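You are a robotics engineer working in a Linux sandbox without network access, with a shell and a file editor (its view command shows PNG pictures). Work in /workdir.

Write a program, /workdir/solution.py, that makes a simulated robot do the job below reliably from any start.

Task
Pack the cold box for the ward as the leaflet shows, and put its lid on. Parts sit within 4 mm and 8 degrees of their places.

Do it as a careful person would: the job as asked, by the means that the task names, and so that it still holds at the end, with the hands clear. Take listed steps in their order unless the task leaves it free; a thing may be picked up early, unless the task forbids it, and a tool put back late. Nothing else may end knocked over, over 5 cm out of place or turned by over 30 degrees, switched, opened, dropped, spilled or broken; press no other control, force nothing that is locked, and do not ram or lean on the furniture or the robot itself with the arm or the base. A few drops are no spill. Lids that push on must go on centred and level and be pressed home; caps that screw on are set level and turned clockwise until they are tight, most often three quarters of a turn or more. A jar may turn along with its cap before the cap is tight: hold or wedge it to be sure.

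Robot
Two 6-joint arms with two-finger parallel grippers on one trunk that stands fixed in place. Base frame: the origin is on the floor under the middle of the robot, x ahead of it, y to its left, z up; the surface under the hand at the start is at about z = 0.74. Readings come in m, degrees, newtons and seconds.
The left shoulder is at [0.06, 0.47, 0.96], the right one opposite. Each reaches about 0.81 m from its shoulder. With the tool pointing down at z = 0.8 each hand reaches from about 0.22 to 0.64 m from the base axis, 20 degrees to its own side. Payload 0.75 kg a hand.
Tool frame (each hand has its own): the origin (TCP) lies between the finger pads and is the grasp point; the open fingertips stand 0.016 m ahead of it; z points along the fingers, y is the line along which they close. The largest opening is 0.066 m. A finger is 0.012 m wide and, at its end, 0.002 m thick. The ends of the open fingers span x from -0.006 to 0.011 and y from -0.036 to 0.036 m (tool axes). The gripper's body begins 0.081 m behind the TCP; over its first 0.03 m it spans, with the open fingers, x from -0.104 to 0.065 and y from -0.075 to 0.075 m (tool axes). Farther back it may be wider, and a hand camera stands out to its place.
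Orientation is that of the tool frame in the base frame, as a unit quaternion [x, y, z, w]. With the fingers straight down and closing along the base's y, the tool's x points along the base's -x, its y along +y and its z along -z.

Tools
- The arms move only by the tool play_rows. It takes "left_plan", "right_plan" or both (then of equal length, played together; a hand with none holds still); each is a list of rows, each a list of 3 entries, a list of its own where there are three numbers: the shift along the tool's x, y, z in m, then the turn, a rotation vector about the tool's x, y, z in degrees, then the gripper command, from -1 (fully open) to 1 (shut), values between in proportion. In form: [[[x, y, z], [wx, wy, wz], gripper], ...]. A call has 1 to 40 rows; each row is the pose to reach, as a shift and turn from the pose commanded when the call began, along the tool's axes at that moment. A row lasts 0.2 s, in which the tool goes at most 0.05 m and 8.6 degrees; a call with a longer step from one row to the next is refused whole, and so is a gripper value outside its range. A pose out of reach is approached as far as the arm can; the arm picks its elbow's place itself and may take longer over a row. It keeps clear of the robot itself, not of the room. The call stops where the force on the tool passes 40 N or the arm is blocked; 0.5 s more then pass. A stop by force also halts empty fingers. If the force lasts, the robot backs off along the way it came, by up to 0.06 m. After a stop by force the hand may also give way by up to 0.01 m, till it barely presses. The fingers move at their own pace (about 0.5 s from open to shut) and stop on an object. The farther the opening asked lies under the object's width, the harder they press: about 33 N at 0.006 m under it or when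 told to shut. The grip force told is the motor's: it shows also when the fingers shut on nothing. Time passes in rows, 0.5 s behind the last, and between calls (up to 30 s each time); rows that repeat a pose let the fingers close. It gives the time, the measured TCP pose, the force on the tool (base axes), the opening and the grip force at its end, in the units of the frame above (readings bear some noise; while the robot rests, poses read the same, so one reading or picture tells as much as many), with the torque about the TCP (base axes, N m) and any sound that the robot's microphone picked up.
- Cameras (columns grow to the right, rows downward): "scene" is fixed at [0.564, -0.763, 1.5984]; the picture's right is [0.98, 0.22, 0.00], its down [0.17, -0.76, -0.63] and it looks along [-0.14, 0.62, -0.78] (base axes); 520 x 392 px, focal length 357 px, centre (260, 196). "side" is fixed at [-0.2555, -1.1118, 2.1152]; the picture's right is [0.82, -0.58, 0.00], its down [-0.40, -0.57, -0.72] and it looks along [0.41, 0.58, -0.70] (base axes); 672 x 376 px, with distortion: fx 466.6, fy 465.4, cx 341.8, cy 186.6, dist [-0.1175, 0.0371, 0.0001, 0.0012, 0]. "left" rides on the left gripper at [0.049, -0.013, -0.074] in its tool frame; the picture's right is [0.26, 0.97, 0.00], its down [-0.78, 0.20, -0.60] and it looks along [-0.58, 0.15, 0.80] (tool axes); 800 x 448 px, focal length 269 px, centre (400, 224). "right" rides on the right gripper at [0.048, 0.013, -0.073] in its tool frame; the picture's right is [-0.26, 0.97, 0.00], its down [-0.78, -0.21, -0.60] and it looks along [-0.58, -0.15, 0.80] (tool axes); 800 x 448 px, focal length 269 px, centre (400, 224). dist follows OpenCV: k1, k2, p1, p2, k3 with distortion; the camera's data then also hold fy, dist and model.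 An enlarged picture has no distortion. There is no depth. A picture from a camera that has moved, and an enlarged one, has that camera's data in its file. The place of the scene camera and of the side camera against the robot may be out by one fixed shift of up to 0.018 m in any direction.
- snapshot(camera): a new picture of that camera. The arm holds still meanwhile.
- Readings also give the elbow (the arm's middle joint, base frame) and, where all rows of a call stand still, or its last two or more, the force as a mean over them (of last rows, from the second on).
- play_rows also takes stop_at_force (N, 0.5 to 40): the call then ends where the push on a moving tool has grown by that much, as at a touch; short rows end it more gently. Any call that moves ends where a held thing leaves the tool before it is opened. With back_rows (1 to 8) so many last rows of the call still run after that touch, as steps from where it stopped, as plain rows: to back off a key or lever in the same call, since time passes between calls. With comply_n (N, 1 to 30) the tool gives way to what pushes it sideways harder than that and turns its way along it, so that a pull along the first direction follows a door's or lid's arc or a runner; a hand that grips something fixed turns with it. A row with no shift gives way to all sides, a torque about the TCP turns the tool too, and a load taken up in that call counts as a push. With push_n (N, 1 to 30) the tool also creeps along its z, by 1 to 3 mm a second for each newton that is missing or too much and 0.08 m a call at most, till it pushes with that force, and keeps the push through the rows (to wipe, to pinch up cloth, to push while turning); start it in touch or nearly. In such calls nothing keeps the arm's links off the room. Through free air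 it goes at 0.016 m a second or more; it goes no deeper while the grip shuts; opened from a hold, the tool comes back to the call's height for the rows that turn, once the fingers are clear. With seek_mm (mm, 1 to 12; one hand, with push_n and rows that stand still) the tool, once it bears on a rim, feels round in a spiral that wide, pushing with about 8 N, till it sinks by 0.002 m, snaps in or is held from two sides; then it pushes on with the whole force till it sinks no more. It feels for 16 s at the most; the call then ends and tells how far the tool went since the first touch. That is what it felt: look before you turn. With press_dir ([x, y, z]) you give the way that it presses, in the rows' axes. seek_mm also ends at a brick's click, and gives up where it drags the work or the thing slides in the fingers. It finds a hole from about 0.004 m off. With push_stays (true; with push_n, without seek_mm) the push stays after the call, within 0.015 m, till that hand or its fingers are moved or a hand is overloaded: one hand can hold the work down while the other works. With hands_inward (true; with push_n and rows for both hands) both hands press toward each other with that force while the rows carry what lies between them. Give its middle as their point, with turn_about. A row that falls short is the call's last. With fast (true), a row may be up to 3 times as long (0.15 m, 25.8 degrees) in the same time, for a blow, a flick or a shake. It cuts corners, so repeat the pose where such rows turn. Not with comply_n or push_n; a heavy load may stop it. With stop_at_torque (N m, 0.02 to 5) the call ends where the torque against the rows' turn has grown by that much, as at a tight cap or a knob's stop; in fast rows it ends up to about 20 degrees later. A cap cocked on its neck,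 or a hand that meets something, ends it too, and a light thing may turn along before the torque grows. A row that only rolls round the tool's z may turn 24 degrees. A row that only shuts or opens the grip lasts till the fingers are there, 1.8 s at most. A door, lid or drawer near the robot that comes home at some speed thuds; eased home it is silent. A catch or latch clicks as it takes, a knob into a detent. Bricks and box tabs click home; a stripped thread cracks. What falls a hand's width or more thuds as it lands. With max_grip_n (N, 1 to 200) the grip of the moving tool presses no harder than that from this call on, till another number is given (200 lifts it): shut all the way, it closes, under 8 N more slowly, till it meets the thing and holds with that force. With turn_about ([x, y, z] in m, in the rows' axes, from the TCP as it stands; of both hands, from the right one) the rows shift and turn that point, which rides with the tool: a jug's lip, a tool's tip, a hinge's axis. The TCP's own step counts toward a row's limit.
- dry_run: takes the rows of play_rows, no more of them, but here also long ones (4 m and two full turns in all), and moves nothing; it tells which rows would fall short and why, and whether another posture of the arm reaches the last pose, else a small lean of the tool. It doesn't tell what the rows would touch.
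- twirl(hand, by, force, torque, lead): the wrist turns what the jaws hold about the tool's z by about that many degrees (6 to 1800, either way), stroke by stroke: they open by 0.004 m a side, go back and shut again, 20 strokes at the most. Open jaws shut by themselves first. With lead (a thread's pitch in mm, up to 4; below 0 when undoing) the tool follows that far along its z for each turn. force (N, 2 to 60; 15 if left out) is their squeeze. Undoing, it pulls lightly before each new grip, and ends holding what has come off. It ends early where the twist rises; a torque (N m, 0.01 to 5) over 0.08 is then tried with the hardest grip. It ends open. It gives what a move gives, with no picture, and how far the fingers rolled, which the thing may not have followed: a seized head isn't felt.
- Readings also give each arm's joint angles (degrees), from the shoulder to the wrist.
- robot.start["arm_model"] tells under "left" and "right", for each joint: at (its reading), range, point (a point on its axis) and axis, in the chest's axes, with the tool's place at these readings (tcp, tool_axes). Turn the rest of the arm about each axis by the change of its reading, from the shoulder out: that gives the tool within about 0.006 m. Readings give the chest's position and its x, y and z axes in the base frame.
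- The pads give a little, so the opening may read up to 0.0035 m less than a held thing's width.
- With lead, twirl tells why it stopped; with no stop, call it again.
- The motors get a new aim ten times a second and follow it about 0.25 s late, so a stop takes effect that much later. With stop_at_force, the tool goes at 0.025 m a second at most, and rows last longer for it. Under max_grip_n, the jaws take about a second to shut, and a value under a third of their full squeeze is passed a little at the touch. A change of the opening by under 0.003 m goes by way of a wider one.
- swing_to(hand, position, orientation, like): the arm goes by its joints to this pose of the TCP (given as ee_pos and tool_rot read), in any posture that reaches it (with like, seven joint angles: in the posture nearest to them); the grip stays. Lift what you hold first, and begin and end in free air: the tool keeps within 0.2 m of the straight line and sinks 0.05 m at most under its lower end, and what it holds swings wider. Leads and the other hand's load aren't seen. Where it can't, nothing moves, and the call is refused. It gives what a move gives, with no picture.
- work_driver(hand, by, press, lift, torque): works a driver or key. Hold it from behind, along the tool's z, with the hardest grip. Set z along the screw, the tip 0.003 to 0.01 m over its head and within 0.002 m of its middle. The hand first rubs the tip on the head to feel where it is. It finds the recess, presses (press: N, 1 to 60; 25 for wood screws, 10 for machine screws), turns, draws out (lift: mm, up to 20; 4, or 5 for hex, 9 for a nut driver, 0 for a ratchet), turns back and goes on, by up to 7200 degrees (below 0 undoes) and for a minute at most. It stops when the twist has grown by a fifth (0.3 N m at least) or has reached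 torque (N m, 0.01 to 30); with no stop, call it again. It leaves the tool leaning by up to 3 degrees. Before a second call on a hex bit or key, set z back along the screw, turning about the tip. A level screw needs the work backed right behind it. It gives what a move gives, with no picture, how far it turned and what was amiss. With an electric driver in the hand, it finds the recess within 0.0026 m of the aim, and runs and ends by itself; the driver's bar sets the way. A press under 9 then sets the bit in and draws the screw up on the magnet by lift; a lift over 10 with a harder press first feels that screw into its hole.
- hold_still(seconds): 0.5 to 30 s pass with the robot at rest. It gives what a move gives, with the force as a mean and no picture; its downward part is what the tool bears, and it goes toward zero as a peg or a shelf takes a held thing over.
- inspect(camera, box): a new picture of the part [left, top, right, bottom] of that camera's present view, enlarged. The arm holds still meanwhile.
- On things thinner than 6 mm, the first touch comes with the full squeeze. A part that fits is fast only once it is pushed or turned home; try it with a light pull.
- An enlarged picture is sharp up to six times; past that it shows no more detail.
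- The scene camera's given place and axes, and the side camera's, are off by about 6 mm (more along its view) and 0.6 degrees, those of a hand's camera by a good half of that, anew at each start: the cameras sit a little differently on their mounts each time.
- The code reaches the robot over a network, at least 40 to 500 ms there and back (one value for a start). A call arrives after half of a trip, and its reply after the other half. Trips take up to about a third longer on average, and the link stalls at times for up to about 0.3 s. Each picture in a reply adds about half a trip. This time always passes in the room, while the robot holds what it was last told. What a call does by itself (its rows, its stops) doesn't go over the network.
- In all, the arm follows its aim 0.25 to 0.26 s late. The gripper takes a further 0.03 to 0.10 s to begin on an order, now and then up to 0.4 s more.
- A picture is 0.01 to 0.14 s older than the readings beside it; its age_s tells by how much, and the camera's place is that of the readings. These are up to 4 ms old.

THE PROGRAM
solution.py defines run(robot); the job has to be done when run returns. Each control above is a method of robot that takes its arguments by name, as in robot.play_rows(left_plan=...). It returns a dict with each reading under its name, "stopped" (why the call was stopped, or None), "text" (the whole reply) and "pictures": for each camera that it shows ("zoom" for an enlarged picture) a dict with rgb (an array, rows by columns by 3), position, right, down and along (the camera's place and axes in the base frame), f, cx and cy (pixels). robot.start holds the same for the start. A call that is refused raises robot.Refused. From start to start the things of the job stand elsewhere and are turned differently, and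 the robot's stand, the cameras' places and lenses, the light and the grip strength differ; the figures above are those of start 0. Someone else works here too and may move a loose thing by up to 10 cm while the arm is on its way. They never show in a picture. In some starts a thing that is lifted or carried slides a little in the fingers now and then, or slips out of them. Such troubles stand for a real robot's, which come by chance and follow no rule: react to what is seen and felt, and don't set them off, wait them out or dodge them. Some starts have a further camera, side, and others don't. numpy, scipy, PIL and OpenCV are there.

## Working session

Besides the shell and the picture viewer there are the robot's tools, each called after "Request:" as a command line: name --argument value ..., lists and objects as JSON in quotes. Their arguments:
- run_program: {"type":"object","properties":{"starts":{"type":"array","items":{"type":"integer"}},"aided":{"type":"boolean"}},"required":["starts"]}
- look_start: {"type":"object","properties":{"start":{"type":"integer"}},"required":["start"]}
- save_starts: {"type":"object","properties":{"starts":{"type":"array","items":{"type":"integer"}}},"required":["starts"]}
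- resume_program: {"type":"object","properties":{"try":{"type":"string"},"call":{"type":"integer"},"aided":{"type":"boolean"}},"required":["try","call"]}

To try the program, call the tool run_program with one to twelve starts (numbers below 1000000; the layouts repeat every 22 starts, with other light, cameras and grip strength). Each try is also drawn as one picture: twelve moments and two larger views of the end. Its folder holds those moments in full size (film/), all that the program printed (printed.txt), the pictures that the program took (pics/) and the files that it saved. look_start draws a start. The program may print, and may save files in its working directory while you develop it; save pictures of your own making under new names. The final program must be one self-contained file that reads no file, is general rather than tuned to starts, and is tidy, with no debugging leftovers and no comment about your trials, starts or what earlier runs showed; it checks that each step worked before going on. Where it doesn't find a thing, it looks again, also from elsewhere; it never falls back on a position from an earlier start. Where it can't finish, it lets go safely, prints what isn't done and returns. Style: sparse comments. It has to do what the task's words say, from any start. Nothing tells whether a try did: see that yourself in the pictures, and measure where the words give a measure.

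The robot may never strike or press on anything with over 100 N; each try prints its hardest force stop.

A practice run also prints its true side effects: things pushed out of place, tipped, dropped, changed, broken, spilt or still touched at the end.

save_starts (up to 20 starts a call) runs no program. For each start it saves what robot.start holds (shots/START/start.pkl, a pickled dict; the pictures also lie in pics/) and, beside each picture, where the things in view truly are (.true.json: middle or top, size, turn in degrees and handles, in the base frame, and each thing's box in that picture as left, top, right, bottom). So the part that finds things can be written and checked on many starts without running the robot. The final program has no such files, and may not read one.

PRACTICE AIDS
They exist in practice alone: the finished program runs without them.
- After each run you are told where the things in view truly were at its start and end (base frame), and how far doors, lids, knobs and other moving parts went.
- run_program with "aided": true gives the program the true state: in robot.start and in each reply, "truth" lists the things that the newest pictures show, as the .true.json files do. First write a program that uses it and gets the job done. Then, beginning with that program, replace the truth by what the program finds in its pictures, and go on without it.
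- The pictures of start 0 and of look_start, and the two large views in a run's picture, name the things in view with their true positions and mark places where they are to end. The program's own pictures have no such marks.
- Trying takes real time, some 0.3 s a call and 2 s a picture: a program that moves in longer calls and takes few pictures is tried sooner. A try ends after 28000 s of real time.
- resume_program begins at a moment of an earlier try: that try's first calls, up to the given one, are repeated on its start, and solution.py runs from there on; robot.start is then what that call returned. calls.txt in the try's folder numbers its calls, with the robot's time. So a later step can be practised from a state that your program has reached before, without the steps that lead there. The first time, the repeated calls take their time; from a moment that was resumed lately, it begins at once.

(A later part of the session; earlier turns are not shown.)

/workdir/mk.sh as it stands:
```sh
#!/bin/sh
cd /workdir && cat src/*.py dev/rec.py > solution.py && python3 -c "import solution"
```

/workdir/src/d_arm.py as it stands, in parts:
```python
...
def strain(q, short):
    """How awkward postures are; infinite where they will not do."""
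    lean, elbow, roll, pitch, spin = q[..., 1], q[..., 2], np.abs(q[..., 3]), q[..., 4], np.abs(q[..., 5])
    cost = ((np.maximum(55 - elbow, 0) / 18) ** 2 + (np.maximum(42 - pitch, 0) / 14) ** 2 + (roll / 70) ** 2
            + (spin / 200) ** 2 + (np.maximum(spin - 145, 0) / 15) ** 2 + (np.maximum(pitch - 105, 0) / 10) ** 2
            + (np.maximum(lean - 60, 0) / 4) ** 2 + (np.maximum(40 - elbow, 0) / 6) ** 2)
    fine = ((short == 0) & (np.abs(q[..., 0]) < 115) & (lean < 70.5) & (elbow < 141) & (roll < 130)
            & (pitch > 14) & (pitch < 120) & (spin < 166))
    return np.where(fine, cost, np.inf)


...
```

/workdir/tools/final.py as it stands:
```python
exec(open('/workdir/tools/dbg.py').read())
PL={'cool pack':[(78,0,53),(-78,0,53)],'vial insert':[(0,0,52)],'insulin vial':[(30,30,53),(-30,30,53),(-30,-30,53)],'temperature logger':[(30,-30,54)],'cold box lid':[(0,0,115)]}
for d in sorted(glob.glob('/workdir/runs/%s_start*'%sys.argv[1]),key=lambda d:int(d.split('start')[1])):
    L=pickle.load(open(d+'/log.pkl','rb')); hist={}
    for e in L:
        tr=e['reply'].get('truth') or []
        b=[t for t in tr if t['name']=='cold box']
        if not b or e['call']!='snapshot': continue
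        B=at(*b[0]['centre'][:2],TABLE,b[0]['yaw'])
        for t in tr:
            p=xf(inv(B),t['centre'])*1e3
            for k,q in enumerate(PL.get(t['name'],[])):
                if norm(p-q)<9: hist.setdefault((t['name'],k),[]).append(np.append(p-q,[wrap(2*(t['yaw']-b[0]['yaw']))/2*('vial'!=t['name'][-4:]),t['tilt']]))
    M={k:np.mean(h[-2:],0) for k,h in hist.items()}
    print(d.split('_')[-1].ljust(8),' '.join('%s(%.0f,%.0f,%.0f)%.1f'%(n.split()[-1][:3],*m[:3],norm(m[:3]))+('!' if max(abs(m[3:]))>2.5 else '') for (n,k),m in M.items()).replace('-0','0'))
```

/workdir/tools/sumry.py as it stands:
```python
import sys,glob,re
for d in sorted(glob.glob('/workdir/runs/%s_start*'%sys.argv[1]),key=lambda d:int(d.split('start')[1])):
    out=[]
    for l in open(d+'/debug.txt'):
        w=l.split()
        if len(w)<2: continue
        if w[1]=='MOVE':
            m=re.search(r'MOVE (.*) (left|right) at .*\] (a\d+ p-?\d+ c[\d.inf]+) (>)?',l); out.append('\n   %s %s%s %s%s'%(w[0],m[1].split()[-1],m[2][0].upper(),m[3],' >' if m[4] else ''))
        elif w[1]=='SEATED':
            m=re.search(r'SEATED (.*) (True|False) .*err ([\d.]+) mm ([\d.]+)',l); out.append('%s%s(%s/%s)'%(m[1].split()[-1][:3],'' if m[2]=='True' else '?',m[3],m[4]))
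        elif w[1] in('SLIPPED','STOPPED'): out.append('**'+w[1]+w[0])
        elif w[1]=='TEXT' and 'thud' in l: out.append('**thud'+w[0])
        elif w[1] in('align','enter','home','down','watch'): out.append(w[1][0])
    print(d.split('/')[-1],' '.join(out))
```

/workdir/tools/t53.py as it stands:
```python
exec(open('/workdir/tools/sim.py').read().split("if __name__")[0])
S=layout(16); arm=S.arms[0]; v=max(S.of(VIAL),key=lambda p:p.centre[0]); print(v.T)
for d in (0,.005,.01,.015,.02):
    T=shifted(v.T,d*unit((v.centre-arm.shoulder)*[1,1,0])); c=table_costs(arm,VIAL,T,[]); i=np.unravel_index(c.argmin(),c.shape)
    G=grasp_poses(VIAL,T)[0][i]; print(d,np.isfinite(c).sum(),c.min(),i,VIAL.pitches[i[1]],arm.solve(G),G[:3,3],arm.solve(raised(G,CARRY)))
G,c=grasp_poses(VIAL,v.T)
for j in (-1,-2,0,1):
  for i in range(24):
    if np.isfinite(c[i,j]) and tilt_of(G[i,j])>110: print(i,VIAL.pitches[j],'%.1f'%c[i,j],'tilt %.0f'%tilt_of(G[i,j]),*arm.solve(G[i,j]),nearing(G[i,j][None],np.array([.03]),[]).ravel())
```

```bash
cd /workdir && sed -i 's/(lean < 70.5)/(lean < 74)/' src/d_arm.py && ./mk.sh && python3 tools/t53.py | sed -n 5,9p | cut -c1-150
```

```text
0 4 10.908651658379519 (np.int64(23), np.int64(36)) 135.0 (array([-30.0151,  67.7997,  44.8676,  32.5392,  25.5297, -63.5602]), np.float64(0.0)) [0.70
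0.005 2 12.97343703671601 (np.int64(23), np.int64(36)) 135.0 (array([-29.9762,  69.4426,  41.4483,  30.6073,  27.0245, -61.3898]), np.float64(0.0)) [0
0.01 2 16.23000845045722 (np.int64(23), np.int64(36)) 135.0 (array([-29.938 ,  71.2994,  37.5988,  28.6976,  28.7387, -59.2148]), np.float64(0.0)) [0.
0.015 2 22.320806331158828 (np.int64(23), np.int64(36)) 135.0 (array([-29.9004,  73.4827,  33.0919,  26.7623,  30.7791, -56.9728]), np.float64(0.0)) [
0.02 0 inf (np.int64(0), np.int64(0)) -135.0 (array([ -32.9633,  107.5777,   24.3873,  155.435 ,   92.7094, -154.0776]), np.float64(0.1253231409760243
```

Request:
run_program --starts '[38,60,82,39,25,28,33,22,23,24,26,30]' --aided true

```text
start 38: the program ran to its end; ended at 675 s after 400 calls; force stops 0; side effects: none; picture: runs/019_start38/film.png
truly, at the start (base frame, m): cold box middle [0.545, 0.021, 0.79], turned 1.0 degrees; vial insert middle [0.639, 0.347, 0.781], turned -108.0 degrees; insulin vial middle [0.376, 0.224, 0.769], turned 30.0 degrees; insulin vial middle [0.727, 0.152, 0.755], turned 93.0 degrees; insulin vial middle [0.45, -0.096, 0.769], turned -131.0 degrees; temperature logger middle [0.408, 0.338, 0.77], turned 15.0 degrees; cool pack middle [0.555, -0.325, 0.783], turned -90.0 degrees; cool pack middle [0.416, -0.4, 0.75], turned -174.0 degrees; cold box lid middle [0.58, -0.219, 0.769], turned 0.0 degrees
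truly, at the end (base frame, m): cold box middle [0.337, 0.01, 0.79], turned 16.0 degrees; vial insert middle [0.639, 0.347, 0.781], turned -108.0 degrees; insulin vial middle [0.376, 0.224, 0.769], turned 30.0 degrees; insulin vial middle [0.727, 0.152, 0.755], turned 93.0 degrees; insulin vial middle [0.45, -0.096, 0.769], turned -131.0 degrees; temperature logger middle [0.408, 0.338, 0.77], turned 15.0 degrees; cool pack middle [0.263, -0.01, 0.793], turned -164.0 degrees; cool pack middle [0.37, -0.397, 0.75], turned 1.0 degrees; cold box lid middle [0.559, -0.245, 0.769], turned 2.0 degrees; cool pack board middle [0.555, -0.304, 0.743], turned -88.0 degrees
Stopped: the cool pack would not go into its place. Not in place: cool pack, vial insert, vial, vial, vial, logger, lid.
calls 400 t 675 cpu 94

start 60: the program ran to its end; ended at 672 s after 381 calls; force stops 0; side effects: none; picture: runs/019_start60/film.png
truly, at the start (base frame, m): cold box middle [0.545, 0.021, 0.79], turned 1.0 degrees; vial insert middle [0.639, 0.347, 0.781], turned -108.0 degrees; insulin vial middle [0.376, 0.224, 0.769], turned 30.0 degrees; insulin vial middle [0.727, 0.152, 0.755], turned 93.0 degrees; insulin vial middle [0.45, -0.096, 0.769], turned -131.0 degrees; temperature logger middle [0.408, 0.338, 0.77], turned 15.0 degrees; cool pack middle [0.555, -0.325, 0.783], turned -90.0 degrees; cool pack middle [0.416, -0.4, 0.75], turned -174.0 degrees; cold box lid middle [0.58, -0.219, 0.769], turned 0.0 degrees; cool pack board middle [0.575, -0.275, 0.743], turned -90.0 degrees
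truly, at the end (base frame, m): cold box middle [0.331, 0.006, 0.79], turned 16.0 degrees; vial insert middle [0.639, 0.347, 0.781], turned -108.0 degrees; insulin vial middle [0.376, 0.224, 0.769], turned 30.0 degrees; insulin vial middle [0.727, 0.152, 0.755], turned 93.0 degrees; insulin vial middle [0.45, -0.096, 0.769], turned -131.0 degrees; temperature logger middle [0.408, 0.338, 0.77], turned 15.0 degrees; cool pack middle [0.256, -0.013, 0.793], turned -164.0 degrees; cool pack middle [0.336, -0.416, 0.75], turned 9.0 degrees; cold box lid middle [0.579, -0.215, 0.769], turned -1.0 degrees; cool pack board middle [0.574, -0.27, 0.743], turned -91.0 degrees
Stopped: the cool pack would not go into its place. Not in place: cool pack, vial insert, vial, vial, vial, logger, lid.
calls 381 t 672 cpu 101

start 82: the program ran to its end; ended at 512 s after 303 calls; force stops 0; side effects: none; picture: runs/019_start82/film.png
truly, at the start (base frame, m): cold box middle [0.545, 0.021, 0.79], turned 1.0 degrees; vial insert middle [0.639, 0.348, 0.781], turned -108.0 degrees; insulin vial middle [0.376, 0.224, 0.769], turned 30.0 degrees; insulin vial middle [0.727, 0.153, 0.755], turned 93.0 degrees; insulin vial middle [0.45, -0.096, 0.769], turned -131.0 degrees; temperature logger middle [0.408, 0.339, 0.77], turned 15.0 degrees; cool pack middle [0.555, -0.325, 0.783], turned -90.0 degrees; cool pack middle [0.416, -0.4, 0.75], turned -174.0 degrees; cold box lid middle [0.58, -0.219, 0.769], turned 0.0 degrees; cold dose board middle [0.576, 0.23, 0.749], turned -92.0 degrees; cool pack board middle [0.575, -0.275, 0.743], turned -90.0 degrees
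truly, at the end (base frame, m): cold box middle [0.336, 0.006, 0.79], turned 16.0 degrees; vial insert middle [0.334, 0.007, 0.792], turned 16.0 degrees; insulin vial middle [0.298, 0.028, 0.793], turned 5.0 degrees; insulin vial middle [0.354, 0.044, 0.793], turned 174.0 degrees; insulin vial middle [0.314, -0.031, 0.793], turned -129.0 degrees; temperature logger middle [0.371, -0.015, 0.794], turned 16.0 degrees; cool pack middle [0.261, -0.013, 0.793], turned -164.0 degrees; cool pack middle [0.411, 0.028, 0.793], turned 17.0 degrees; cold box lid middle [0.336, 0.005, 0.855], turned 16.0 degrees; cool pack board middle [0.575, -0.275, 0.743], turned -90.0 degrees
The cold box is packed and closed.
calls 303 t 512 cpu 42

start 39: the program ran to its end; ended at 474 s after 265 calls; force stops 0; side effects: none; picture: runs/019_start39/film.png
truly, at the start (base frame, m): cold box middle [0.525, 0.024, 0.79], turned -168.0 degrees; vial insert middle [0.505, 0.423, 0.781], turned -127.0 degrees; insulin vial middle [0.315, 0.217, 0.769], turned 19.0 degrees; insulin vial middle [0.546, 0.321, 0.775], turned -54.0 degrees; insulin vial middle [0.592, 0.222, 0.775], turned -59.0 degrees; temperature logger middle [0.409, 0.209, 0.746], turned 108.0 degrees; cool pack middle [0.505, -0.275, 0.783], turned -90.0 degrees; cool pack middle [0.552, -0.407, 0.78], turned 28.0 degrees; cold box lid middle [0.53, -0.169, 0.769], turned 0.0 degrees; cool pack board middle [0.525, -0.225, 0.743], turned -90.0 degrees
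truly, at the end (base frame, m): cold box middle [0.34, 0.013, 0.79], turned -165.0 degrees; vial insert middle [0.342, 0.012, 0.792], turned -165.0 degrees; insulin vial middle [0.378, -0.01, 0.793], turned -72.0 degrees; insulin vial middle [0.363, 0.049, 0.793], turned -109.0 degrees; insulin vial middle [0.321, -0.025, 0.793], turned -98.0 degrees; temperature logger middle [0.306, 0.032, 0.794], turned 15.0 degrees; cool pack middle [0.418, 0.033, 0.793], turned -165.0 degrees; cool pack middle [0.265, -0.004, 0.793], turned 15.0 degrees; cold box lid middle [0.341, 0.012, 0.855], turned 15.0 degrees; cold dose board middle [0.535, 0.305, 0.749], turned -78.0 degrees; cool pack board middle [0.525, -0.225, 0.743], turned -90.0 degrees
The cold box is packed and closed.
calls 265 t 474 cpu 32

start 25: the program ran to its end; ended at 590 s after 329 calls; force stops 0; side effects: none; picture: runs/019_start25/film.png
truly, at the start (base frame, m): cold box middle [0.575, 0.1, 0.79], turned -90.0 degrees; vial insert middle [0.647, 0.494, 0.776], turned 174.0 degrees; insulin vial middle [0.415, 0.403, 0.755], turned 83.0 degrees; insulin vial middle [0.421, 0.303, 0.769], turned 133.0 degrees; insulin vial middle [0.541, 0.252, 0.775], turned -155.0 degrees; temperature logger middle [0.447, 0.108, 0.77], turned 132.0 degrees; cool pack middle [0.405, -0.079, 0.777], turned 144.0 degrees; cool pack middle [0.521, -0.28, 0.783], turned -113.0 degrees; cold box lid middle [0.58, -0.119, 0.769], turned 0.0 degrees; cool pack board middle [0.575, -0.175, 0.743], turned -90.0 degrees; cold dose board middle [0.575, 0.335, 0.749], turned -90.0 degrees
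truly, at the end (base frame, m): cold box middle [0.307, 0.047, 0.79], turned -88.0 degrees; vial insert middle [0.307, 0.046, 0.792], turned -89.0 degrees; insulin vial middle [0.336, 0.076, 0.793], turned -51.0 degrees; insulin vial middle [0.339, 0.016, 0.793], turned -28.0 degrees; insulin vial middle [0.276, 0.075, 0.793], turned -148.0 degrees; temperature logger middle [0.277, 0.016, 0.794], turned 92.0 degrees; cool pack middle [0.304, 0.127, 0.793], turned 92.0 degrees; cool pack middle [0.308, -0.031, 0.793], turned -89.0 degrees; cold box lid middle [0.308, 0.048, 0.855], turned 92.0 degrees; cold dose board middle [0.575, 0.335, 0.749], turned -90.0 degrees
The cold box is packed and closed.
calls 329 t 590 cpu 46

start 28: the program ran to its end; ended at 509 s after 292 calls; force stops 0; side effects: none; picture: runs/019_start28/film.png
truly, at the start (base frame, m): cold box middle [0.521, 0.14, 0.79], turned -178.0 degrees; vial insert middle [0.651, 0.406, 0.782], turned 66.0 degrees; insulin vial middle [0.369, 0.297, 0.769], turned 68.0 degrees; insulin vial middle [0.447, 0.318, 0.755], turned 93.0 degrees; insulin vial middle [0.676, 0.183, 0.769], turned 71.0 degrees; temperature logger middle [0.628, 0.293, 0.776], turned 10.0 degrees; cool pack middle [0.408, -0.053, 0.777], turned 150.0 degrees; cool pack middle [0.608, -0.257, 0.783], turned -115.0 degrees; cold box lid middle [0.58, -0.119, 0.769], turned 0.0 degrees; cold dose board middle [0.598, 0.334, 0.749], turned -88.0 degrees; cool pack board middle [0.575, -0.175, 0.743], turned -90.0 degrees
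truly, at the end (base frame, m): cold box middle [0.295, 0.003, 0.79], turned -118.0 degrees; vial insert middle [0.295, 0.004, 0.792], turned -118.0 degrees; insulin vial middle [0.335, 0.016, 0.793], turned 69.0 degrees; insulin vial middle [0.282, 0.045, 0.793], turned -146.0 degrees; insulin vial middle [0.307, -0.037, 0.793], turned -18.0 degrees; temperature logger middle [0.254, -0.009, 0.794], turned -118.0 degrees; cool pack middle [0.257, -0.065, 0.793], turned -118.0 degrees; cool pack middle [0.333, 0.072, 0.793], turned -118.0 degrees; cold box lid middle [0.294, 0.003, 0.855], turned 62.0 degrees; cold dose board middle [0.598, 0.334, 0.749], turned -88.0 degrees
The cold box is packed and closed.
calls 292 t 509 cpu 38

start 33: the program ran to its end; ended at 476 s after 305 calls; force stops 0; side effects: none; picture: runs/019_start33/film.png
truly, at the start (base frame, m): cold box middle [0.41, 0.018, 0.79], turned -3.0 degrees; vial insert middle [0.65, 0.034, 0.776], turned -2.0 degrees; insulin vial middle [0.545, 0.4, 0.769], turned 153.0 degrees; insulin vial middle [0.648, -0.089, 0.769], turned -39.0 degrees; insulin vial middle [0.595, 0.191, 0.775], turned -52.0 degrees; temperature logger middle [0.377, 0.253, 0.77], turned -119.0 degrees; cool pack middle [0.502, -0.433, 0.777], turned 102.0 degrees; cool pack middle [0.576, -0.34, 0.783], turned -84.0 degrees; cold box lid middle [0.58, -0.219, 0.769], turned 0.0 degrees; cold dose board middle [0.575, 0.235, 0.749], turned -90.0 degrees; cool pack board middle [0.575, -0.275, 0.743], turned -90.0 degrees
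truly, at the end (base frame, m): cold box middle [0.31, 0.005, 0.79], turned 12.0 degrees; vial insert middle [0.309, 0.006, 0.792], turned 12.0 degrees; insulin vial middle [0.274, 0.03, 0.793], turned 80.0 degrees; insulin vial middle [0.332, 0.041, 0.793], turned -73.0 degrees; insulin vial middle [0.286, -0.03, 0.793], turned -95.0 degrees; temperature logger middle [0.344, -0.018, 0.794], turned -168.0 degrees; cool pack middle [0.233, -0.009, 0.793], turned -168.0 degrees; cool pack middle [0.386, 0.024, 0.793], turned 11.0 degrees; cold box lid middle [0.31, 0.006, 0.855], turned 12.0 degrees; cool pack board middle [0.575, -0.275, 0.743], turned -90.0 degrees; cold dose board middle [0.575, 0.235, 0.749], turned -90.0 degrees
The cold box is packed and closed.
calls 305 t 476 cpu 40

start 22: the program ran to its end; ended at 444 s after 252 calls; force stops 0; side effects: none; picture: runs/019_start22/film.png
truly, at the start (base frame, m): cold box middle [0.468, -0.058, 0.79], turned -177.0 degrees; vial insert middle [0.568, 0.215, 0.782], turned -90.0 degrees; insulin vial middle [0.43, 0.161, 0.775], turned 93.0 degrees; insulin vial middle [0.555, 0.117, 0.775], turned 173.0 degrees; insulin vial middle [0.624, 0.361, 0.769], turned -68.0 degrees; temperature logger middle [0.545, 0.071, 0.77], turned 64.0 degrees; cool pack middle [0.505, -0.375, 0.783], turned -90.0 degrees; cool pack middle [0.505, -0.532, 0.777], turned 80.0 degrees; cold box lid middle [0.53, -0.269, 0.769], turned 0.0 degrees; cool pack board middle [0.525, -0.325, 0.743], turned -90.0 degrees; cold dose board middle [0.525, 0.185, 0.749], turned -90.0 degrees; cold box leaflet middle [0.776, -0.018, 0.873], turned -89.0 degrees
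truly, at the end (base frame, m): cold box middle [0.311, -0.041, 0.79], turned -179.0 degrees; vial insert middle [0.312, -0.041, 0.792], turned -179.0 degrees; insulin vial middle [0.341, -0.01, 0.793], turned 53.0 degrees; insulin vial middle [0.343, -0.071, 0.793], turned 168.0 degrees; insulin vial middle [0.283, -0.072, 0.793], turned -138.0 degrees; temperature logger middle [0.282, -0.012, 0.794], turned 1.0 degrees; cool pack middle [0.233, -0.042, 0.793], turned -179.0 degrees; cool pack middle [0.391, -0.039, 0.793], turned -179.0 degrees; cold box lid middle [0.311, -0.042, 0.855], turned 1.0 degrees; cool pack board middle [0.525, -0.325, 0.743], turned -90.0 degrees
The cold box is packed and closed.
calls 252 t 444 cpu 31

start 23: the program ran to its end; ended at 430 s after 266 calls; force stops 0; side effects: none; picture: runs/019_start23/film.png
truly, at the start (base frame, m): cold box middle [0.485, -0.087, 0.79], turned -173.0 degrees; vial insert middle [0.568, 0.215, 0.782], turned -90.0 degrees; insulin vial middle [0.614, 0.416, 0.769], turned 5.0 degrees; insulin vial middle [0.549, 0.069, 0.769], turned -83.0 degrees; insulin vial middle [0.364, 0.256, 0.769], turned 137.0 degrees; temperature logger middle [0.468, 0.061, 0.77], turned -69.0 degrees; cool pack middle [0.536, -0.551, 0.777], turned -49.0 degrees; cool pack middle [0.343, -0.282, 0.777], turned 165.0 degrees; cold box lid middle [0.53, -0.269, 0.769], turned 0.0 degrees; cool pack board middle [0.525, -0.325, 0.743], turned -90.0 degrees; cold dose board middle [0.525, 0.185, 0.749], turned -90.0 degrees
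truly, at the end (base frame, m): cold box middle [0.345, -0.048, 0.79], turned -159.0 degrees; vial insert middle [0.347, -0.048, 0.792], turned -159.0 degrees; insulin vial middle [0.33, -0.087, 0.793], turned 178.0 degrees; temperature logger middle [0.308, -0.032, 0.794], turned -159.0 degrees; cool pack middle [0.419, -0.019, 0.793], turned 21.0 degrees; cool pack middle [0.272, -0.073, 0.793], turned -159.0 degrees; cold box lid middle [0.345, -0.047, 0.855], turned 21.0 degrees; cool pack board middle [0.525, -0.325, 0.743], turned -90.0 degrees
The cold box is packed and closed.
calls 266 t 430 cpu 32

start 24: the program ran to its end; ended at 498 s after 273 calls; force stops 0; side effects: none; picture: runs/019_start24/film.png
truly, at the start (base frame, m): cold box middle [0.529, 0.055, 0.79], turned -89.0 degrees; vial insert middle [0.592, 0.326, 0.782], turned -9.0 degrees; insulin vial middle [0.335, 0.384, 0.769], turned 129.0 degrees; insulin vial middle [0.609, 0.202, 0.775], turned -49.0 degrees; insulin vial middle [0.376, -0.02, 0.769], turned -83.0 degrees; temperature logger middle [0.405, 0.04, 0.77], turned 38.0 degrees; cool pack middle [0.489, -0.43, 0.777], turned 126.0 degrees; cool pack middle [0.588, -0.352, 0.783], turned -7.0 degrees; cold box lid middle [0.53, -0.169, 0.769], turned 0.0 degrees; cool pack board middle [0.525, -0.225, 0.743], turned -90.0 degrees; cold dose board middle [0.525, 0.285, 0.749], turned -90.0 degrees
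truly, at the end (base frame, m): cold box middle [0.312, 0.008, 0.79], turned -102.0 degrees; vial insert middle [0.31, 0.007, 0.792], turned -102.0 degrees; insulin vial middle [0.288, 0.043, 0.793], turned 116.0 degrees; insulin vial middle [0.333, -0.029, 0.793], turned -136.0 degrees; temperature logger middle [0.274, -0.014, 0.794], turned 78.0 degrees; cool pack middle [0.294, -0.067, 0.793], turned -102.0 degrees; cool pack middle [0.33, 0.085, 0.793], turned 78.0 degrees; cold box lid middle [0.311, 0.008, 0.855], turned 78.0 degrees; cold dose board middle [0.525, 0.285, 0.749], turned -90.0 degrees; cool pack board middle [0.525, -0.225, 0.743], turned -90.0 degrees
The cold box is packed and closed.
calls 273 t 498 cpu 53

start 26: the program ran to its end; ended at 481 s after 285 calls; force stops 0; side effects: none; picture: runs/019_start26/film.png
truly, at the start (base frame, m): cold box middle [0.587, 0.051, 0.79], turned -176.0 degrees; vial insert middle [0.652, 0.267, 0.782], turned 85.0 degrees; insulin vial middle [0.459, 0.184, 0.769], turned -62.0 degrees; insulin vial middle [0.423, 0.433, 0.769], turned -125.0 degrees; insulin vial middle [0.394, 0.268, 0.769], turned 139.0 degrees; temperature logger middle [0.445, -0.014, 0.77], turned -16.0 degrees; cool pack middle [0.631, -0.235, 0.783], turned 166.0 degrees; cool pack middle [0.601, -0.429, 0.777], turned 75.0 degrees; cold box lid middle [0.464, -0.158, 0.769], turned 171.0 degrees; cool pack board middle [0.559, -0.233, 0.743], turned -90.0 degrees; cold dose board middle [0.589, 0.308, 0.749], turned -91.0 degrees
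truly, at the end (base frame, m): cold box middle [0.337, 0.046, 0.79], turned -162.0 degrees; vial insert middle [0.337, 0.048, 0.792], turned -162.0 degrees; insulin vial middle [0.373, 0.028, 0.793], turned -71.0 degrees; insulin vial middle [0.318, 0.011, 0.793], turned 176.0 degrees; insulin vial middle [0.356, 0.086, 0.793], turned 115.0 degrees; temperature logger middle [0.3, 0.069, 0.794], turned -162.0 degrees; cool pack middle [0.413, 0.071, 0.793], turned -162.0 degrees; cool pack middle [0.262, 0.023, 0.793], turned 18.0 degrees; cold box lid middle [0.337, 0.046, 0.855], turned -162.0 degrees; cold dose board middle [0.589, 0.308, 0.749], turned -91.0 degrees; cool pack board middle [0.559, -0.233, 0.743], turned -90.0 degrees
The cold box is packed and closed.
calls 285 t 481 cpu 52

start 30: the program ran to its end; ended at 418 s after 258 calls; force stops 0; side effects: none; picture: runs/019_start30/film.png
truly, at the start (base frame, m): cold box middle [0.487, 0.003, 0.79], turned 87.0 degrees; vial insert middle [0.568, 0.265, 0.782], turned -90.0 degrees; insulin vial middle [0.476, 0.387, 0.769], turned -140.0 degrees; insulin vial middle [0.604, 0.114, 0.769], turned 18.0 degrees; insulin vial middle [0.64, 0.406, 0.769], turned -139.0 degrees; temperature logger middle [0.425, 0.385, 0.77], turned 14.0 degrees; cool pack middle [0.369, -0.139, 0.777], turned -176.0 degrees; cool pack middle [0.384, -0.458, 0.777], turned -21.0 degrees; cold box lid middle [0.53, -0.219, 0.769], turned 0.0 degrees; cool pack board middle [0.525, -0.275, 0.743], turned -90.0 degrees; cold dose board middle [0.525, 0.235, 0.749], turned -90.0 degrees
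truly, at the end (base frame, m): cold box middle [0.309, 0.004, 0.79], turned 89.0 degrees; vial insert middle [0.308, 0.003, 0.792], turned 90.0 degrees; insulin vial middle [0.278, 0.033, 0.793], turned -127.0 degrees; insulin vial middle [0.278, -0.026, 0.793], turned -85.0 degrees; insulin vial middle [0.338, -0.026, 0.793], turned -162.0 degrees; temperature logger middle [0.338, 0.034, 0.794], turned 89.0 degrees; cool pack middle [0.309, -0.074, 0.793], turned -91.0 degrees; cool pack middle [0.308, 0.084, 0.793], turned 90.0 degrees; cold box lid middle [0.308, 0.005, 0.855], turned 89.0 degrees; cool pack board middle [0.525, -0.275, 0.743], turned -90.0 degrees; cold dose board middle [0.525, 0.235, 0.749], turned -90.0 degrees
The cold box is packed and closed.
calls 258 t 418 cpu 45
```

```bash
cd /workdir; python3 tools/sumry.py 019; python3 tools/final.py 019; sed -n '/^ 6[0-9]\|^ [7-9][0-9]\|^1[0-2][0-9]/p' runs/019_start38/debug.txt | grep -v " box " | cut -c1-150
```

```text
019_start22 
   21 boxR a7 p0 c0.1 > 
   34 packR a0 p-7 c1.5 a e a a e h h h h pac(1.0/1.3) 
   64 packR a12 p15 c1.7 w a w a w e a e h h h h pac(2.3/0.9) 
   96 insertL a6 p7 c0.2 w a a w a a e a e h h h ins(0.6/0.4) 
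   131 vialL a21 p0 c0.9 a a a a e h h via(1.5/0.2) 
   158 vialL a23 p7 c1.5 a a e h h via(0.6/1.6) 
   180 vialL a20 p15 c1.8 a e h h via(2.9/0.9) 
   200 loggerL a3 p15 c2.0 a a a e h h log(1.1/0.3) pac?(1.0/1.3) pac(2.1/2.6) via(1.6/0.9) via?(2.3/0.2) via?(0.6/1.6) log?(1.1/0.3) log?(0.9/0.3) 
   229 lidR a0 p0 c0.2 w w a w e h lid(1.1/0.1)
019_start23 
   21 boxR a7 p0 c0.1 > 
   33 packR a12 p15 c1.2 w a w a w e a e h h h h pac(1.3/0.7) 
   66 packR a12 p-7 c1.3 a a e a e h h h h pac(1.6/1.1) 
   95 insertL a5 p15 c0.5 w a w a w a e a e h h h h ins(1.2/0.8) 
   131 vialL a0 p0 c1.2 a a a e h h via(0.7/0.4) 
   157 vialL a16 p15 c2.8 a a a e h h via(1.8/1.4) 
   180 vialL a21 p22 c3.3 a a a a e a a e h h via(1.9/0.9) 
   214 loggerL a3 p7 c0.9 a a a e h h log(1.9/1.0) pac?(1.6/1.1) pac(1.1/1.3) pac?(1.3/0.7) pac(1.6/1.0) via(2.5/1.1) via(2.0/0.6) via(1.6/0.4) log(1.1/0.5) 
   243 lidR a0 p0 c0.1 w w a w e h lid(2.0/0.4)
019_start24 
   21 vialR a3 p0 c4.4 > d 
   35 loggerL a2 p-15 c4.4 > d 
   50 boxL a0 p0 c0.1 > 
   62 packR a12 p-7 c1.3 a e a a e h h h h pac(1.6/0.9) 
   91 packR a0 p15 c1.5 w a w e a a a a e h h h h h h pac(2.4/0.7) 
   130 insertL a1 p0 c0.0 w a w a e a e h h h ins(1.4/0.2) 
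   162 vialR a3 p0 c1.1 a e h h via(1.9/1.1) 
   183 vialL a23 p-7 c1.5 a e h h via(1.6/1.2) 
   203 vialL a22 p15 c1.9 a e h via(1.3/0.2) 
   221 loggerL a3 p0 c0.2 a a e h h log(1.7/0.2) pac(2.7/0.8) pac(1.4/0.3) via?(1.3/0.2) via(0.7/0.6) via(1.7/0.5) via(1.0/1.0) log?(1.7/0.3) log?(1.9/0.4) 
   248 lidR a0 p0 c0.1 w w a w a w e h lid(1.5/0.3)
019_start25 
   21 loggerL a1 p-15 c4.7 > d 
   36 boxL a12 p7 c0.3 > 
   48 packR a0 p-7 c1.3 a e a a a a e h h h h h pac(1.8/0.9) 
   81 packR a0 p30 c3.2 w a w a w a w e a a e h h h h pac(2.6/0.5) 
   118 insertL a10 p7 c0.8 w a w e a e h h h h ins(2.4/0.4) 
   149 vialL a23 p0 c0.9 a a e h h via(0.8/0.9) 
   172 vialL a23 p0 c1.3 a a e h h via(2.0/0.3) 
   194 vialL a12 p-97 c14.0 > d 
   208 vialL a12 p-45 c9.9 > d 
   223 vialL a6 p0 c1.4 a a a e h h via(0.7/0.5) 
   247 loggerL a3 p-90 c19.4 > 
   249 loggerL a1 p52 c10.9 > d 
   263 loggerL a3 p0 c0.3 a a e a a a a e h h log(1.0/0.4) pac(2.5/1.1) pac(2.0/0.2) via(1.4/0.2) via(1.8/0.6) via(1.2/0.4) log?(1.0/0.4) 
   299 lidR a5 p22 c1.2 w w a w e h lid(3.1/0.2)
019_start26 
   21 loggerL a2 p-15 c5.2 > d 
   37 boxL a14 p15 c0.8 > 
   49 packR a0 p-7 c1.5 a a a e a a a e h h h h h pac(0.6/1.5) 
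   86 packR a12 p30 c3.3 w a w a w a w e a a a e h h h h pac(2.1/0.3) 
   126 insertL a15 p22 c1.8 a a a a e a e h h h h ins(0.8/0.3) 
   159 vialL a23 p0 c0.7 a e h h via(0.7/1.4) 
   179 vialL a21 p0 c0.7 a a a a e h h via(0.8/0.8) 
   205 vialL a21 p7 c1.5 a a a a e h h via(1.1/0.9) 
   231 loggerL a1 p0 c0.1 a a a e h h log(1.6/0.5) pac?(2.1/0.3) pac(1.3/1.5) via?(1.3/0.9) via(0.8/0.1) via(0.6/0.5) via(1.3/0.6) log(1.8/0.4) 
   258 lidR a5 p7 c0.7 w w a w a w a w e h lid(1.1/0.6)
019_start28 
   21 boxL a14 p7 c0.4 > 
   33 packR a0 p15 c1.3 w a w e a a w a e h h h h pac(2.0/0.5) 
   69 packR a12 p-7 c1.4 a e a a a e h h h h pac(1.7/1.0) 
   100 insertL a21 p15 c1.0 w a w e a a e h h h h ins(1.5/0.4) 
   134 vialL a22 p0 c0.8 a a a e a a e h via(0.5/0.4) 
   167 vialL a23 p60 c13.2 > d 
   182 vialL a7 p0 c0.8 a e h h via(1.1/0.9) 
   202 vialL a23 p37 c8.7 > d 
   216 vialL a3 p7 c1.4 a a e h h via(0.2/0.9) 
   239 loggerL a3 p15 c2.4 a e h h log(0.8/0.7) pac?(1.7/1.0) pac?(1.7/1.0) pac?(2.0/0.5) pac(2.1/0.7) via(0.8/0.6) via(1.1/0.9) via?(0.5/0.9) log?(0.7/0.7) log?(0.7/0.7) 
   268 lidR a5 p22 c1.2 w w a w e h lid(1.1/0.5)
019_start30 
   21 packR a2 p0 c4.4 > d 
   35 boxL a15 p7 c0.2 > 
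   48 packR a0 p-7 c1.2 a a e a a e h h h h pac(0.8/0.5) 
   79 packR a12 p15 c3.2 w a w a w e a a e h h h pac(2.6/0.5) 
   112 insertL a9 p0 c0.4 w a e a e h h h h ins(1.1/0.2) 
   142 vialL a23 p0 c0.9 a e h h via(0.5/1.2) 
   163 vialL a0 p7 c1.5 a e h via(0.5/1.3) 
   182 vialL a22 p22 c4.2 a a a a e h h via(0.6/0.7) 
   208 loggerL a3 p0 c0.3 a a e h h log(0.4/0.5) pac(0.9/3.3) pac(2.3/1.1) via(0.7/1.1) via(1.3/0.4) via?(0.8/1.3) via(0.7/0.2) log?(0.8/0.5) 
   234 lidR a0 p0 c0.1 w w a w e h lid(1.7/0.2)
019_start33 
   21 boxL a10 p0 c0.2 > 
   32 packR a12 p-7 c1.5 a e a e h h h h pac(2.0/1.4) 
   60 packR a12 p15 c1.8 w a w a w e a a e h h h h pac(2.5/0.9) 
   95 insertL a9 p-45 c14.0 > d 
   112 insertL a15 p0 c0.3 a a e a e h h h h ins(1.4/0.5) 
   140 vialL a0 p0 c0.7 a a a a a a e h h via(0.9/1.0) 
   172 vialL a22 p15 c1.8 a a e h h via(2.1/0.6) 
   193 vialR a13 p-37 c10.2 > d 
   208 vialR a8 p7 c1.8 a a a a e a e h h via(1.1/1.2) 
   241 loggerL a3 p7 c0.7 a a a a a a a e h log(1.1/0.4) pac?(2.5/0.9) pac(2.3/0.2) via(1.1/0.4) via?(3.4/0.6) via(0.4/0.6) via(1.3/0.3) log?(0.9/0.4) 
   281 lidR a0 p7 c0.2 w w a w e h lid(2.7/0.2)
019_start38 
   21 boxL a2 p7 c0.6 > 
   34 packR a0 p-7 c1.5 a e a e h h h h pac(2.2/1.4) 
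   60 packR a0 p52 c11.0 > 
   68 packR a0 p60 c12.2 > 
   76 packR a0 p52 c13.7 > 
   84 packR a0 p60 c14.2 > 
   92 packR a23 p52 c14.3 > 
   100 packR a1 p52 c14.2 > 
   108 packR a1 p60 c14.5 > 
   116 packR a23 p60 c14.5 > 
   124 packR a0 p52 c15.6 > 
   132 packR a0 p60 c16.1 > 
   140 packR a0 p45 c14.9 > 
   148 packR a23 p52 c15.9 > 
   156 packR a23 p60 c16.3 > 
   164 packR a1 p52 c16.1 > 
   172 packR a1 p60 c16.4 > 
   180 packR a0 p82 c14.1 > 
   188 packR a0 p45 c15.2 > 
   196 packR a0 p75 c14.6 > 
   204 packR a1 p45 c15.9 > 
   212 packR a0 p67 c15.4 > 
   219 packR a23 p45 c16.5 > 
   227 packR a11 p-60 c16.9 > 
   235 packR a0 p52 c17.7 > 
   243 packR a0 p60 c18.2 > 
   250 packR a1 p52 c18.0 > 
   258 packR a1 p60 c18.6 > 
   266 packR a23 p60 c18.5 > 
   273 packR a23 p52 c17.8 > 
   280 packR a0 p82 c16.1 > 
   287 packR a11 p-52 c16.7 > 
   295 packR a0 p45 c17.7 > 
   304 packR a0 p75 c16.7 > 
   311 packR a0 p67 c17.2 > 
   318 packR a0 p82 c18.0 > 
   326 packR a1 p82 c18.4 > 
   333 packR a1 p45 c17.5 > 
   341 packR a0 p75 c18.6 > 
   348 packR a23 p82 c18.7 > 
   355 packR a11 p-45 c16.7 > 
   363 packR a0 p67 c19.2 > 
   371 packR a1 p75 c19.1 > 
   378 packR a23 p75 c19.1 > 
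   385 packR a23 p45 c18.4 > 
   392 packR a23 p67 c20.0 >
019_start39 
   21 boxL a9 p7 c0.4 > 
   34 packR a0 p-7 c1.2 a a e a a e h h h h pac(3.1/1.4) 
   65 packR a0 p22 c2.6 w a w e a e h h h pac(0.9/1.0) 
   94 insertL a8 p0 c0.0 a e a e h h h h ins(1.5/0.5) 
   122 vialL a23 p0 c0.8 a a e h h via(1.2/0.5) 
   143 vialL a22 p7 c1.5 a a e h h via(1.7/1.2) 
   166 vialL a2 p7 c1.8 a a a e a e a a e h h via(1.4/1.2) 
   205 loggerL a3 p-52 c11.8 > d 
   219 loggerL a3 p0 c0.1 a e h log(1.8/0.3) pac(0.7/0.9) pac(3.1/0.9) via(2.0/0.6) via?(1.4/1.2) via(1.3/0.2) via(0.9/0.5) log?(1.7/0.3) 
   241 lidR a0 p7 c0.3 w w a w e h lid(0.8/0.1)
019_start60 
   21 boxL a13 p15 c0.6 > 
   33 packR a0 p-7 c1.5 a e a e h h h h pac(2.3/1.5) 
   60 packR a0 p52 c11.2 > 
   68 packR a0 p60 c11.8 > 
   74 packR a0 p52 c10.5 > 
   81 packR a0 p60 c11.7 > 
   88 packR a0 p45 c12.7 > 
   95 packR a0 p52 c13.4 > 
   102 packR a0 p60 c13.9 > 
   109 packR a1 p52 c13.8 > 
   116 packR a23 p52 c14.0 > 
   123 packR a23 p60 c14.2 > 
   130 packR a1 p60 c14.5 > 
   137 packR a1 p52 c14.9 > 
   144 packR a0 p52 c15.3 > 
   151 packR a0 p60 c15.9 > 
   158 packR a1 p60 c16.1 > 
   165 packR a23 p52 c15.5 > 
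   172 packR a23 p60 c16.0 > 
   179 packR a0 p82 c14.1 > 
   186 packR a0 p45 c14.6 > 
   194 packR a0 p75 c14.6 > 
   201 packR a1 p45 c15.6 > 
   208 packR a0 p67 c15.3 > 
   215 packR a23 p45 c15.6 > 
   222 packR a0 p52 c17.3 > 
   230 packR a0 p60 c17.8 > 
   237 packR a1 p52 c17.7 > 
   244 packR a1 p60 c18.0 > 
   251 packR a23 p60 c18.2 > 
   258 packR a23 p52 c17.6 > 
   265 packR a0 p82 c16.1 > 
   272 packR a0 p45 c16.4 > 
   280 packR a0 p75 c16.6 > 
   287 packR a13 p-60 c17.6 > 
   295 packR a0 p67 c17.1 > 
   303 packR a0 p82 c18.1 > 
   311 packR a0 p75 c18.4 > 
   318 packR a1 p82 c18.8 > 
   325 packR a23 p82 c18.7 > 
   333 packR a1 p45 c17.2 > 
   341 packR a0 p67 c19.3 > 
   349 packR a23 p45 c17.5 > 
   356 packR a23 p75 c19.1 > 
   364 packR a11 p-60 c17.8 > 
   372 packR a1 p75 c19.0 >
019_start82 
   21 boxL a2 p7 c0.6 > 
   34 packR a0 p-7 c1.5 **STOPPED40 **SLIPPED40 
   42 packR a0 p-7 c1.5 a e a e h h h h pac(1.9/1.0) 
   69 packR a12 p-82 c19.7 > d 
   84 packR a0 p52 c11.5 > d 
   100 packR a12 p15 c2.5 w a w a w e a a a a e h h h h h pac(2.8/1.1) 
   140 insertL a4 p7 c1.4 a e a e h h h h ins(1.0/0.4) 
   167 vialL a21 p0 c0.7 a e h h via(0.6/1.3) 
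   187 vialR a6 p0 c0.9 a e h via(1.2/1.4) 
   206 vialL a23 p135 c28.9 > d 
   221 vialL a0 p52 c9.1 > d 
   236 vialL a8 p0 c0.7 a e h via(1.9/0.8) 
   255 loggerL a3 p7 c0.5 a a e h h log(1.5/0.5) pac(3.1/0.7) via(1.2/0.5) via(1.0/0.9) via(1.8/0.9) log(0.6/0.3) pac(2.0/0.9) 
   278 lidR a0 p7 c0.2 w w a w a w e h lid(1.0/0.1)
start22  pac(1,0,0)0.6 pac(-2,-1,0)2.3 ins(-1,0,0)1.0 via(-1,0,0)0.7 via(-1,1,0)1.5 via(-1,1,0)1.6 log(-2,0,0)1.6 lid(0,0,0)0.0
start23  pac(-1,0,0)1.3 pac(-1,-3,0)3.0 ins(-2,1,0)2.1 via(-2,2,0)2.8 via(-2,1,0)2.3 via(-3,2,0)3.3 log(-1,2,0)2.2 lid(0,-1,0)1.0
start24  pac(-1,-1,0)1.5 pac(-1,2,0)2.4 ins(1,-1,0)1.8 via(2,-1,0)2.5 via(1,0,0)1.2 via(1,0,0)1.1 log(0,-2,0)2.0 lid(1,0,0)0.7
start25  pac(0,-2,0)1.5 pac(-2,-1,0)2.2 ins(1,0,0)1.0 via(1,0,0)1.2 via(2,1,0)1.9 via(2,0,0)1.8 log(0,-1,0)0.8 lid(-1,1,0)1.1
start26  pac(0,-1,0)1.1 pac(-2,0,0)2.0 ins(-1,-2,0)2.0 via(-1,-3,0)2.8 via(-1,-2,0)2.2 via(1,-2,0)2.2 log(-2,-3,0)3.8 lid(-1,0,0)0.7
start28  pac(-1,1,0)1.5 pac(-1,-2,0)1.9 ins(-1,-1,0)1.1 via(-1,-1,0)1.2 via(-1,-2,0)1.8 via(0,-1,0)0.7 log(0,-1,0)0.6 lid(0,-1,1)1.2
start30  pac(0,-1,0)1.4 pac(2,2,0)3.1 ins(-1,1,0)1.4 via(-2,2,0)2.2 via(1,0,0)0.7 via(-1,0,0)0.7 log(1,2,0)1.6 lid(1,1,0)1.1
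start33  pac(0,2,0)1.7 pac(1,2,0)2.3 ins(0,1,0)0.7 via(0,2,0)1.9 via(0,0,0)0.4 via(-1,0,0)0.6 log(-1,0,0)1.1 lid(1,1,1)1.9
start38  pac(1,1,0)1.8
start39  pac(-1,-3,0)3.2 pac(-2,1,0)2.7 ins(-1,2,0)2.1 via(-2,1,0)1.9 via(-2,2,0)2.8 via(-1,3,0)2.6 log(-2,3,0)3.5 lid(0,1,0)1.1
start60  pac(1,2,0)2.5
start82  pac(1,2,0)2.0 pac(1,1,0)1.6 ins(-2,2,0)2.2 via(0,2,0)1.7 via(-1,0,0)1.4 via(-2,2,0)2.9 log(-2,0,0)2.2 lid(0,0,0)0.5
 60    part cool pack 61 0.87 [1.8 1.5 0.6 mm -0.7 -1.2 -0.1 deg]
 60 MOVE cool pack right at [ 0.422 -0.402  0.747] a0 p52 c11.0 > [ 0.34 -0.2 ] tilt 0 yaw 150 t=116
 62    part cool pack 126 0.97 [-6.2 -0.3 2.3 mm 0.6 2.7 2.4 deg]
 65   grasp err [1.3 -0.4 -4.4 mm -0.3 -0.4 -0.2 deg]
 68 MOVE cool pack right at [ 0.424 -0.403  0.752] a0 p60 c12.2 > [ 0.34 -0.2 ] tilt 0 yaw 150 t=131
 70    part cool pack 119 0.98 [0.6 0.2 -2.7 mm -1.0 -0.6 -1.1 deg]
 73   grasp err [-0.4 -1.0 -5.3 mm -0.0 -0.7 0.1 deg]
 76 MOVE cool pack right at [ 0.421 -0.402  0.752] a0 p52 c13.7 > [ 0.34 -0.2 ] tilt 0 yaw 150 t=144
 78    part cool pack 124 0.97 [-0.4 -0.1 0.2 mm 0.3 0.7 1.0 deg]
 81   grasp err [0.5 1.1 -5.3 mm 0.1 -0.9 -0.2 deg]
 84 MOVE cool pack right at [ 0.422 -0.402  0.752] a0 p60 c14.2 > [ 0.34 -0.2 ] tilt 0 yaw 150 t=156
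 86    part cool pack 106 0.86 [0.4 0.1 -0.5 mm 0.3 -1.0 -0.3 deg]
 89   grasp err [0.5 -0.8 -4.4 mm -0.1 -0.6 0.2 deg]
 92 MOVE cool pack right at [ 0.421 -0.402  0.752] a23 p52 c14.3 > [ 0.34 -0.24] tilt 0 yaw -59 t=169
 94    part cool pack 116 0.97 [-0.7 0.4 0.4 mm 0.1 0.6 0.7 deg]
 97   grasp err [1.7 -0.3 -5.0 mm -0.1 -0.3 -0.0 deg]
100 MOVE cool pack right at [ 0.422 -0.402  0.752] a1 p52 c14.2 > [ 0.34 -0.16] tilt 0 yaw 150 t=181
102    part cool pack 131 0.90 [-0.1 0.1 -0.8 mm -0.7 -0.1 -1.5 deg]
105   grasp err [1.6 -1.2 -4.4 mm -0.1 -0.4 -0.0 deg]
108 MOVE cool pack right at [ 0.421 -0.402  0.753] a1 p60 c14.5 > [ 0.34 -0.16] tilt 0 yaw 150 t=194
110    part cool pack 113 0.90 [0.4 2.5 -3.9 mm 1.7 -0.6 -0.6 deg]
113   grasp err [-0.3 -0.9 -5.5 mm 0.1 -0.7 0.3 deg]
116 MOVE cool pack right at [ 0.417 -0.401  0.753] a23 p60 c14.5 > [ 0.34 -0.28] tilt 0 yaw -59 t=206
118    part cool pack 105 0.98 [-0.5 1.1 -3.4 mm 0.5 0.4 2.2 deg]
121   grasp err [-0.4 -0.2 -5.1 mm -0.2 -0.5 -0.3 deg]
124 MOVE cool pack right at [ 0.413 -0.4    0.753] a0 p52 c15.6 > [ 0.34 -0.2 ] tilt 0 yaw 150 t=219
126    part cool pack 124 0.96 [0.5 -0.0 -1.2 mm 0.5 0.6 -0.3 deg]
129   grasp err [1.7 -0.1 -4.2 mm -0.1 -0.3 -0.1 deg]
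```

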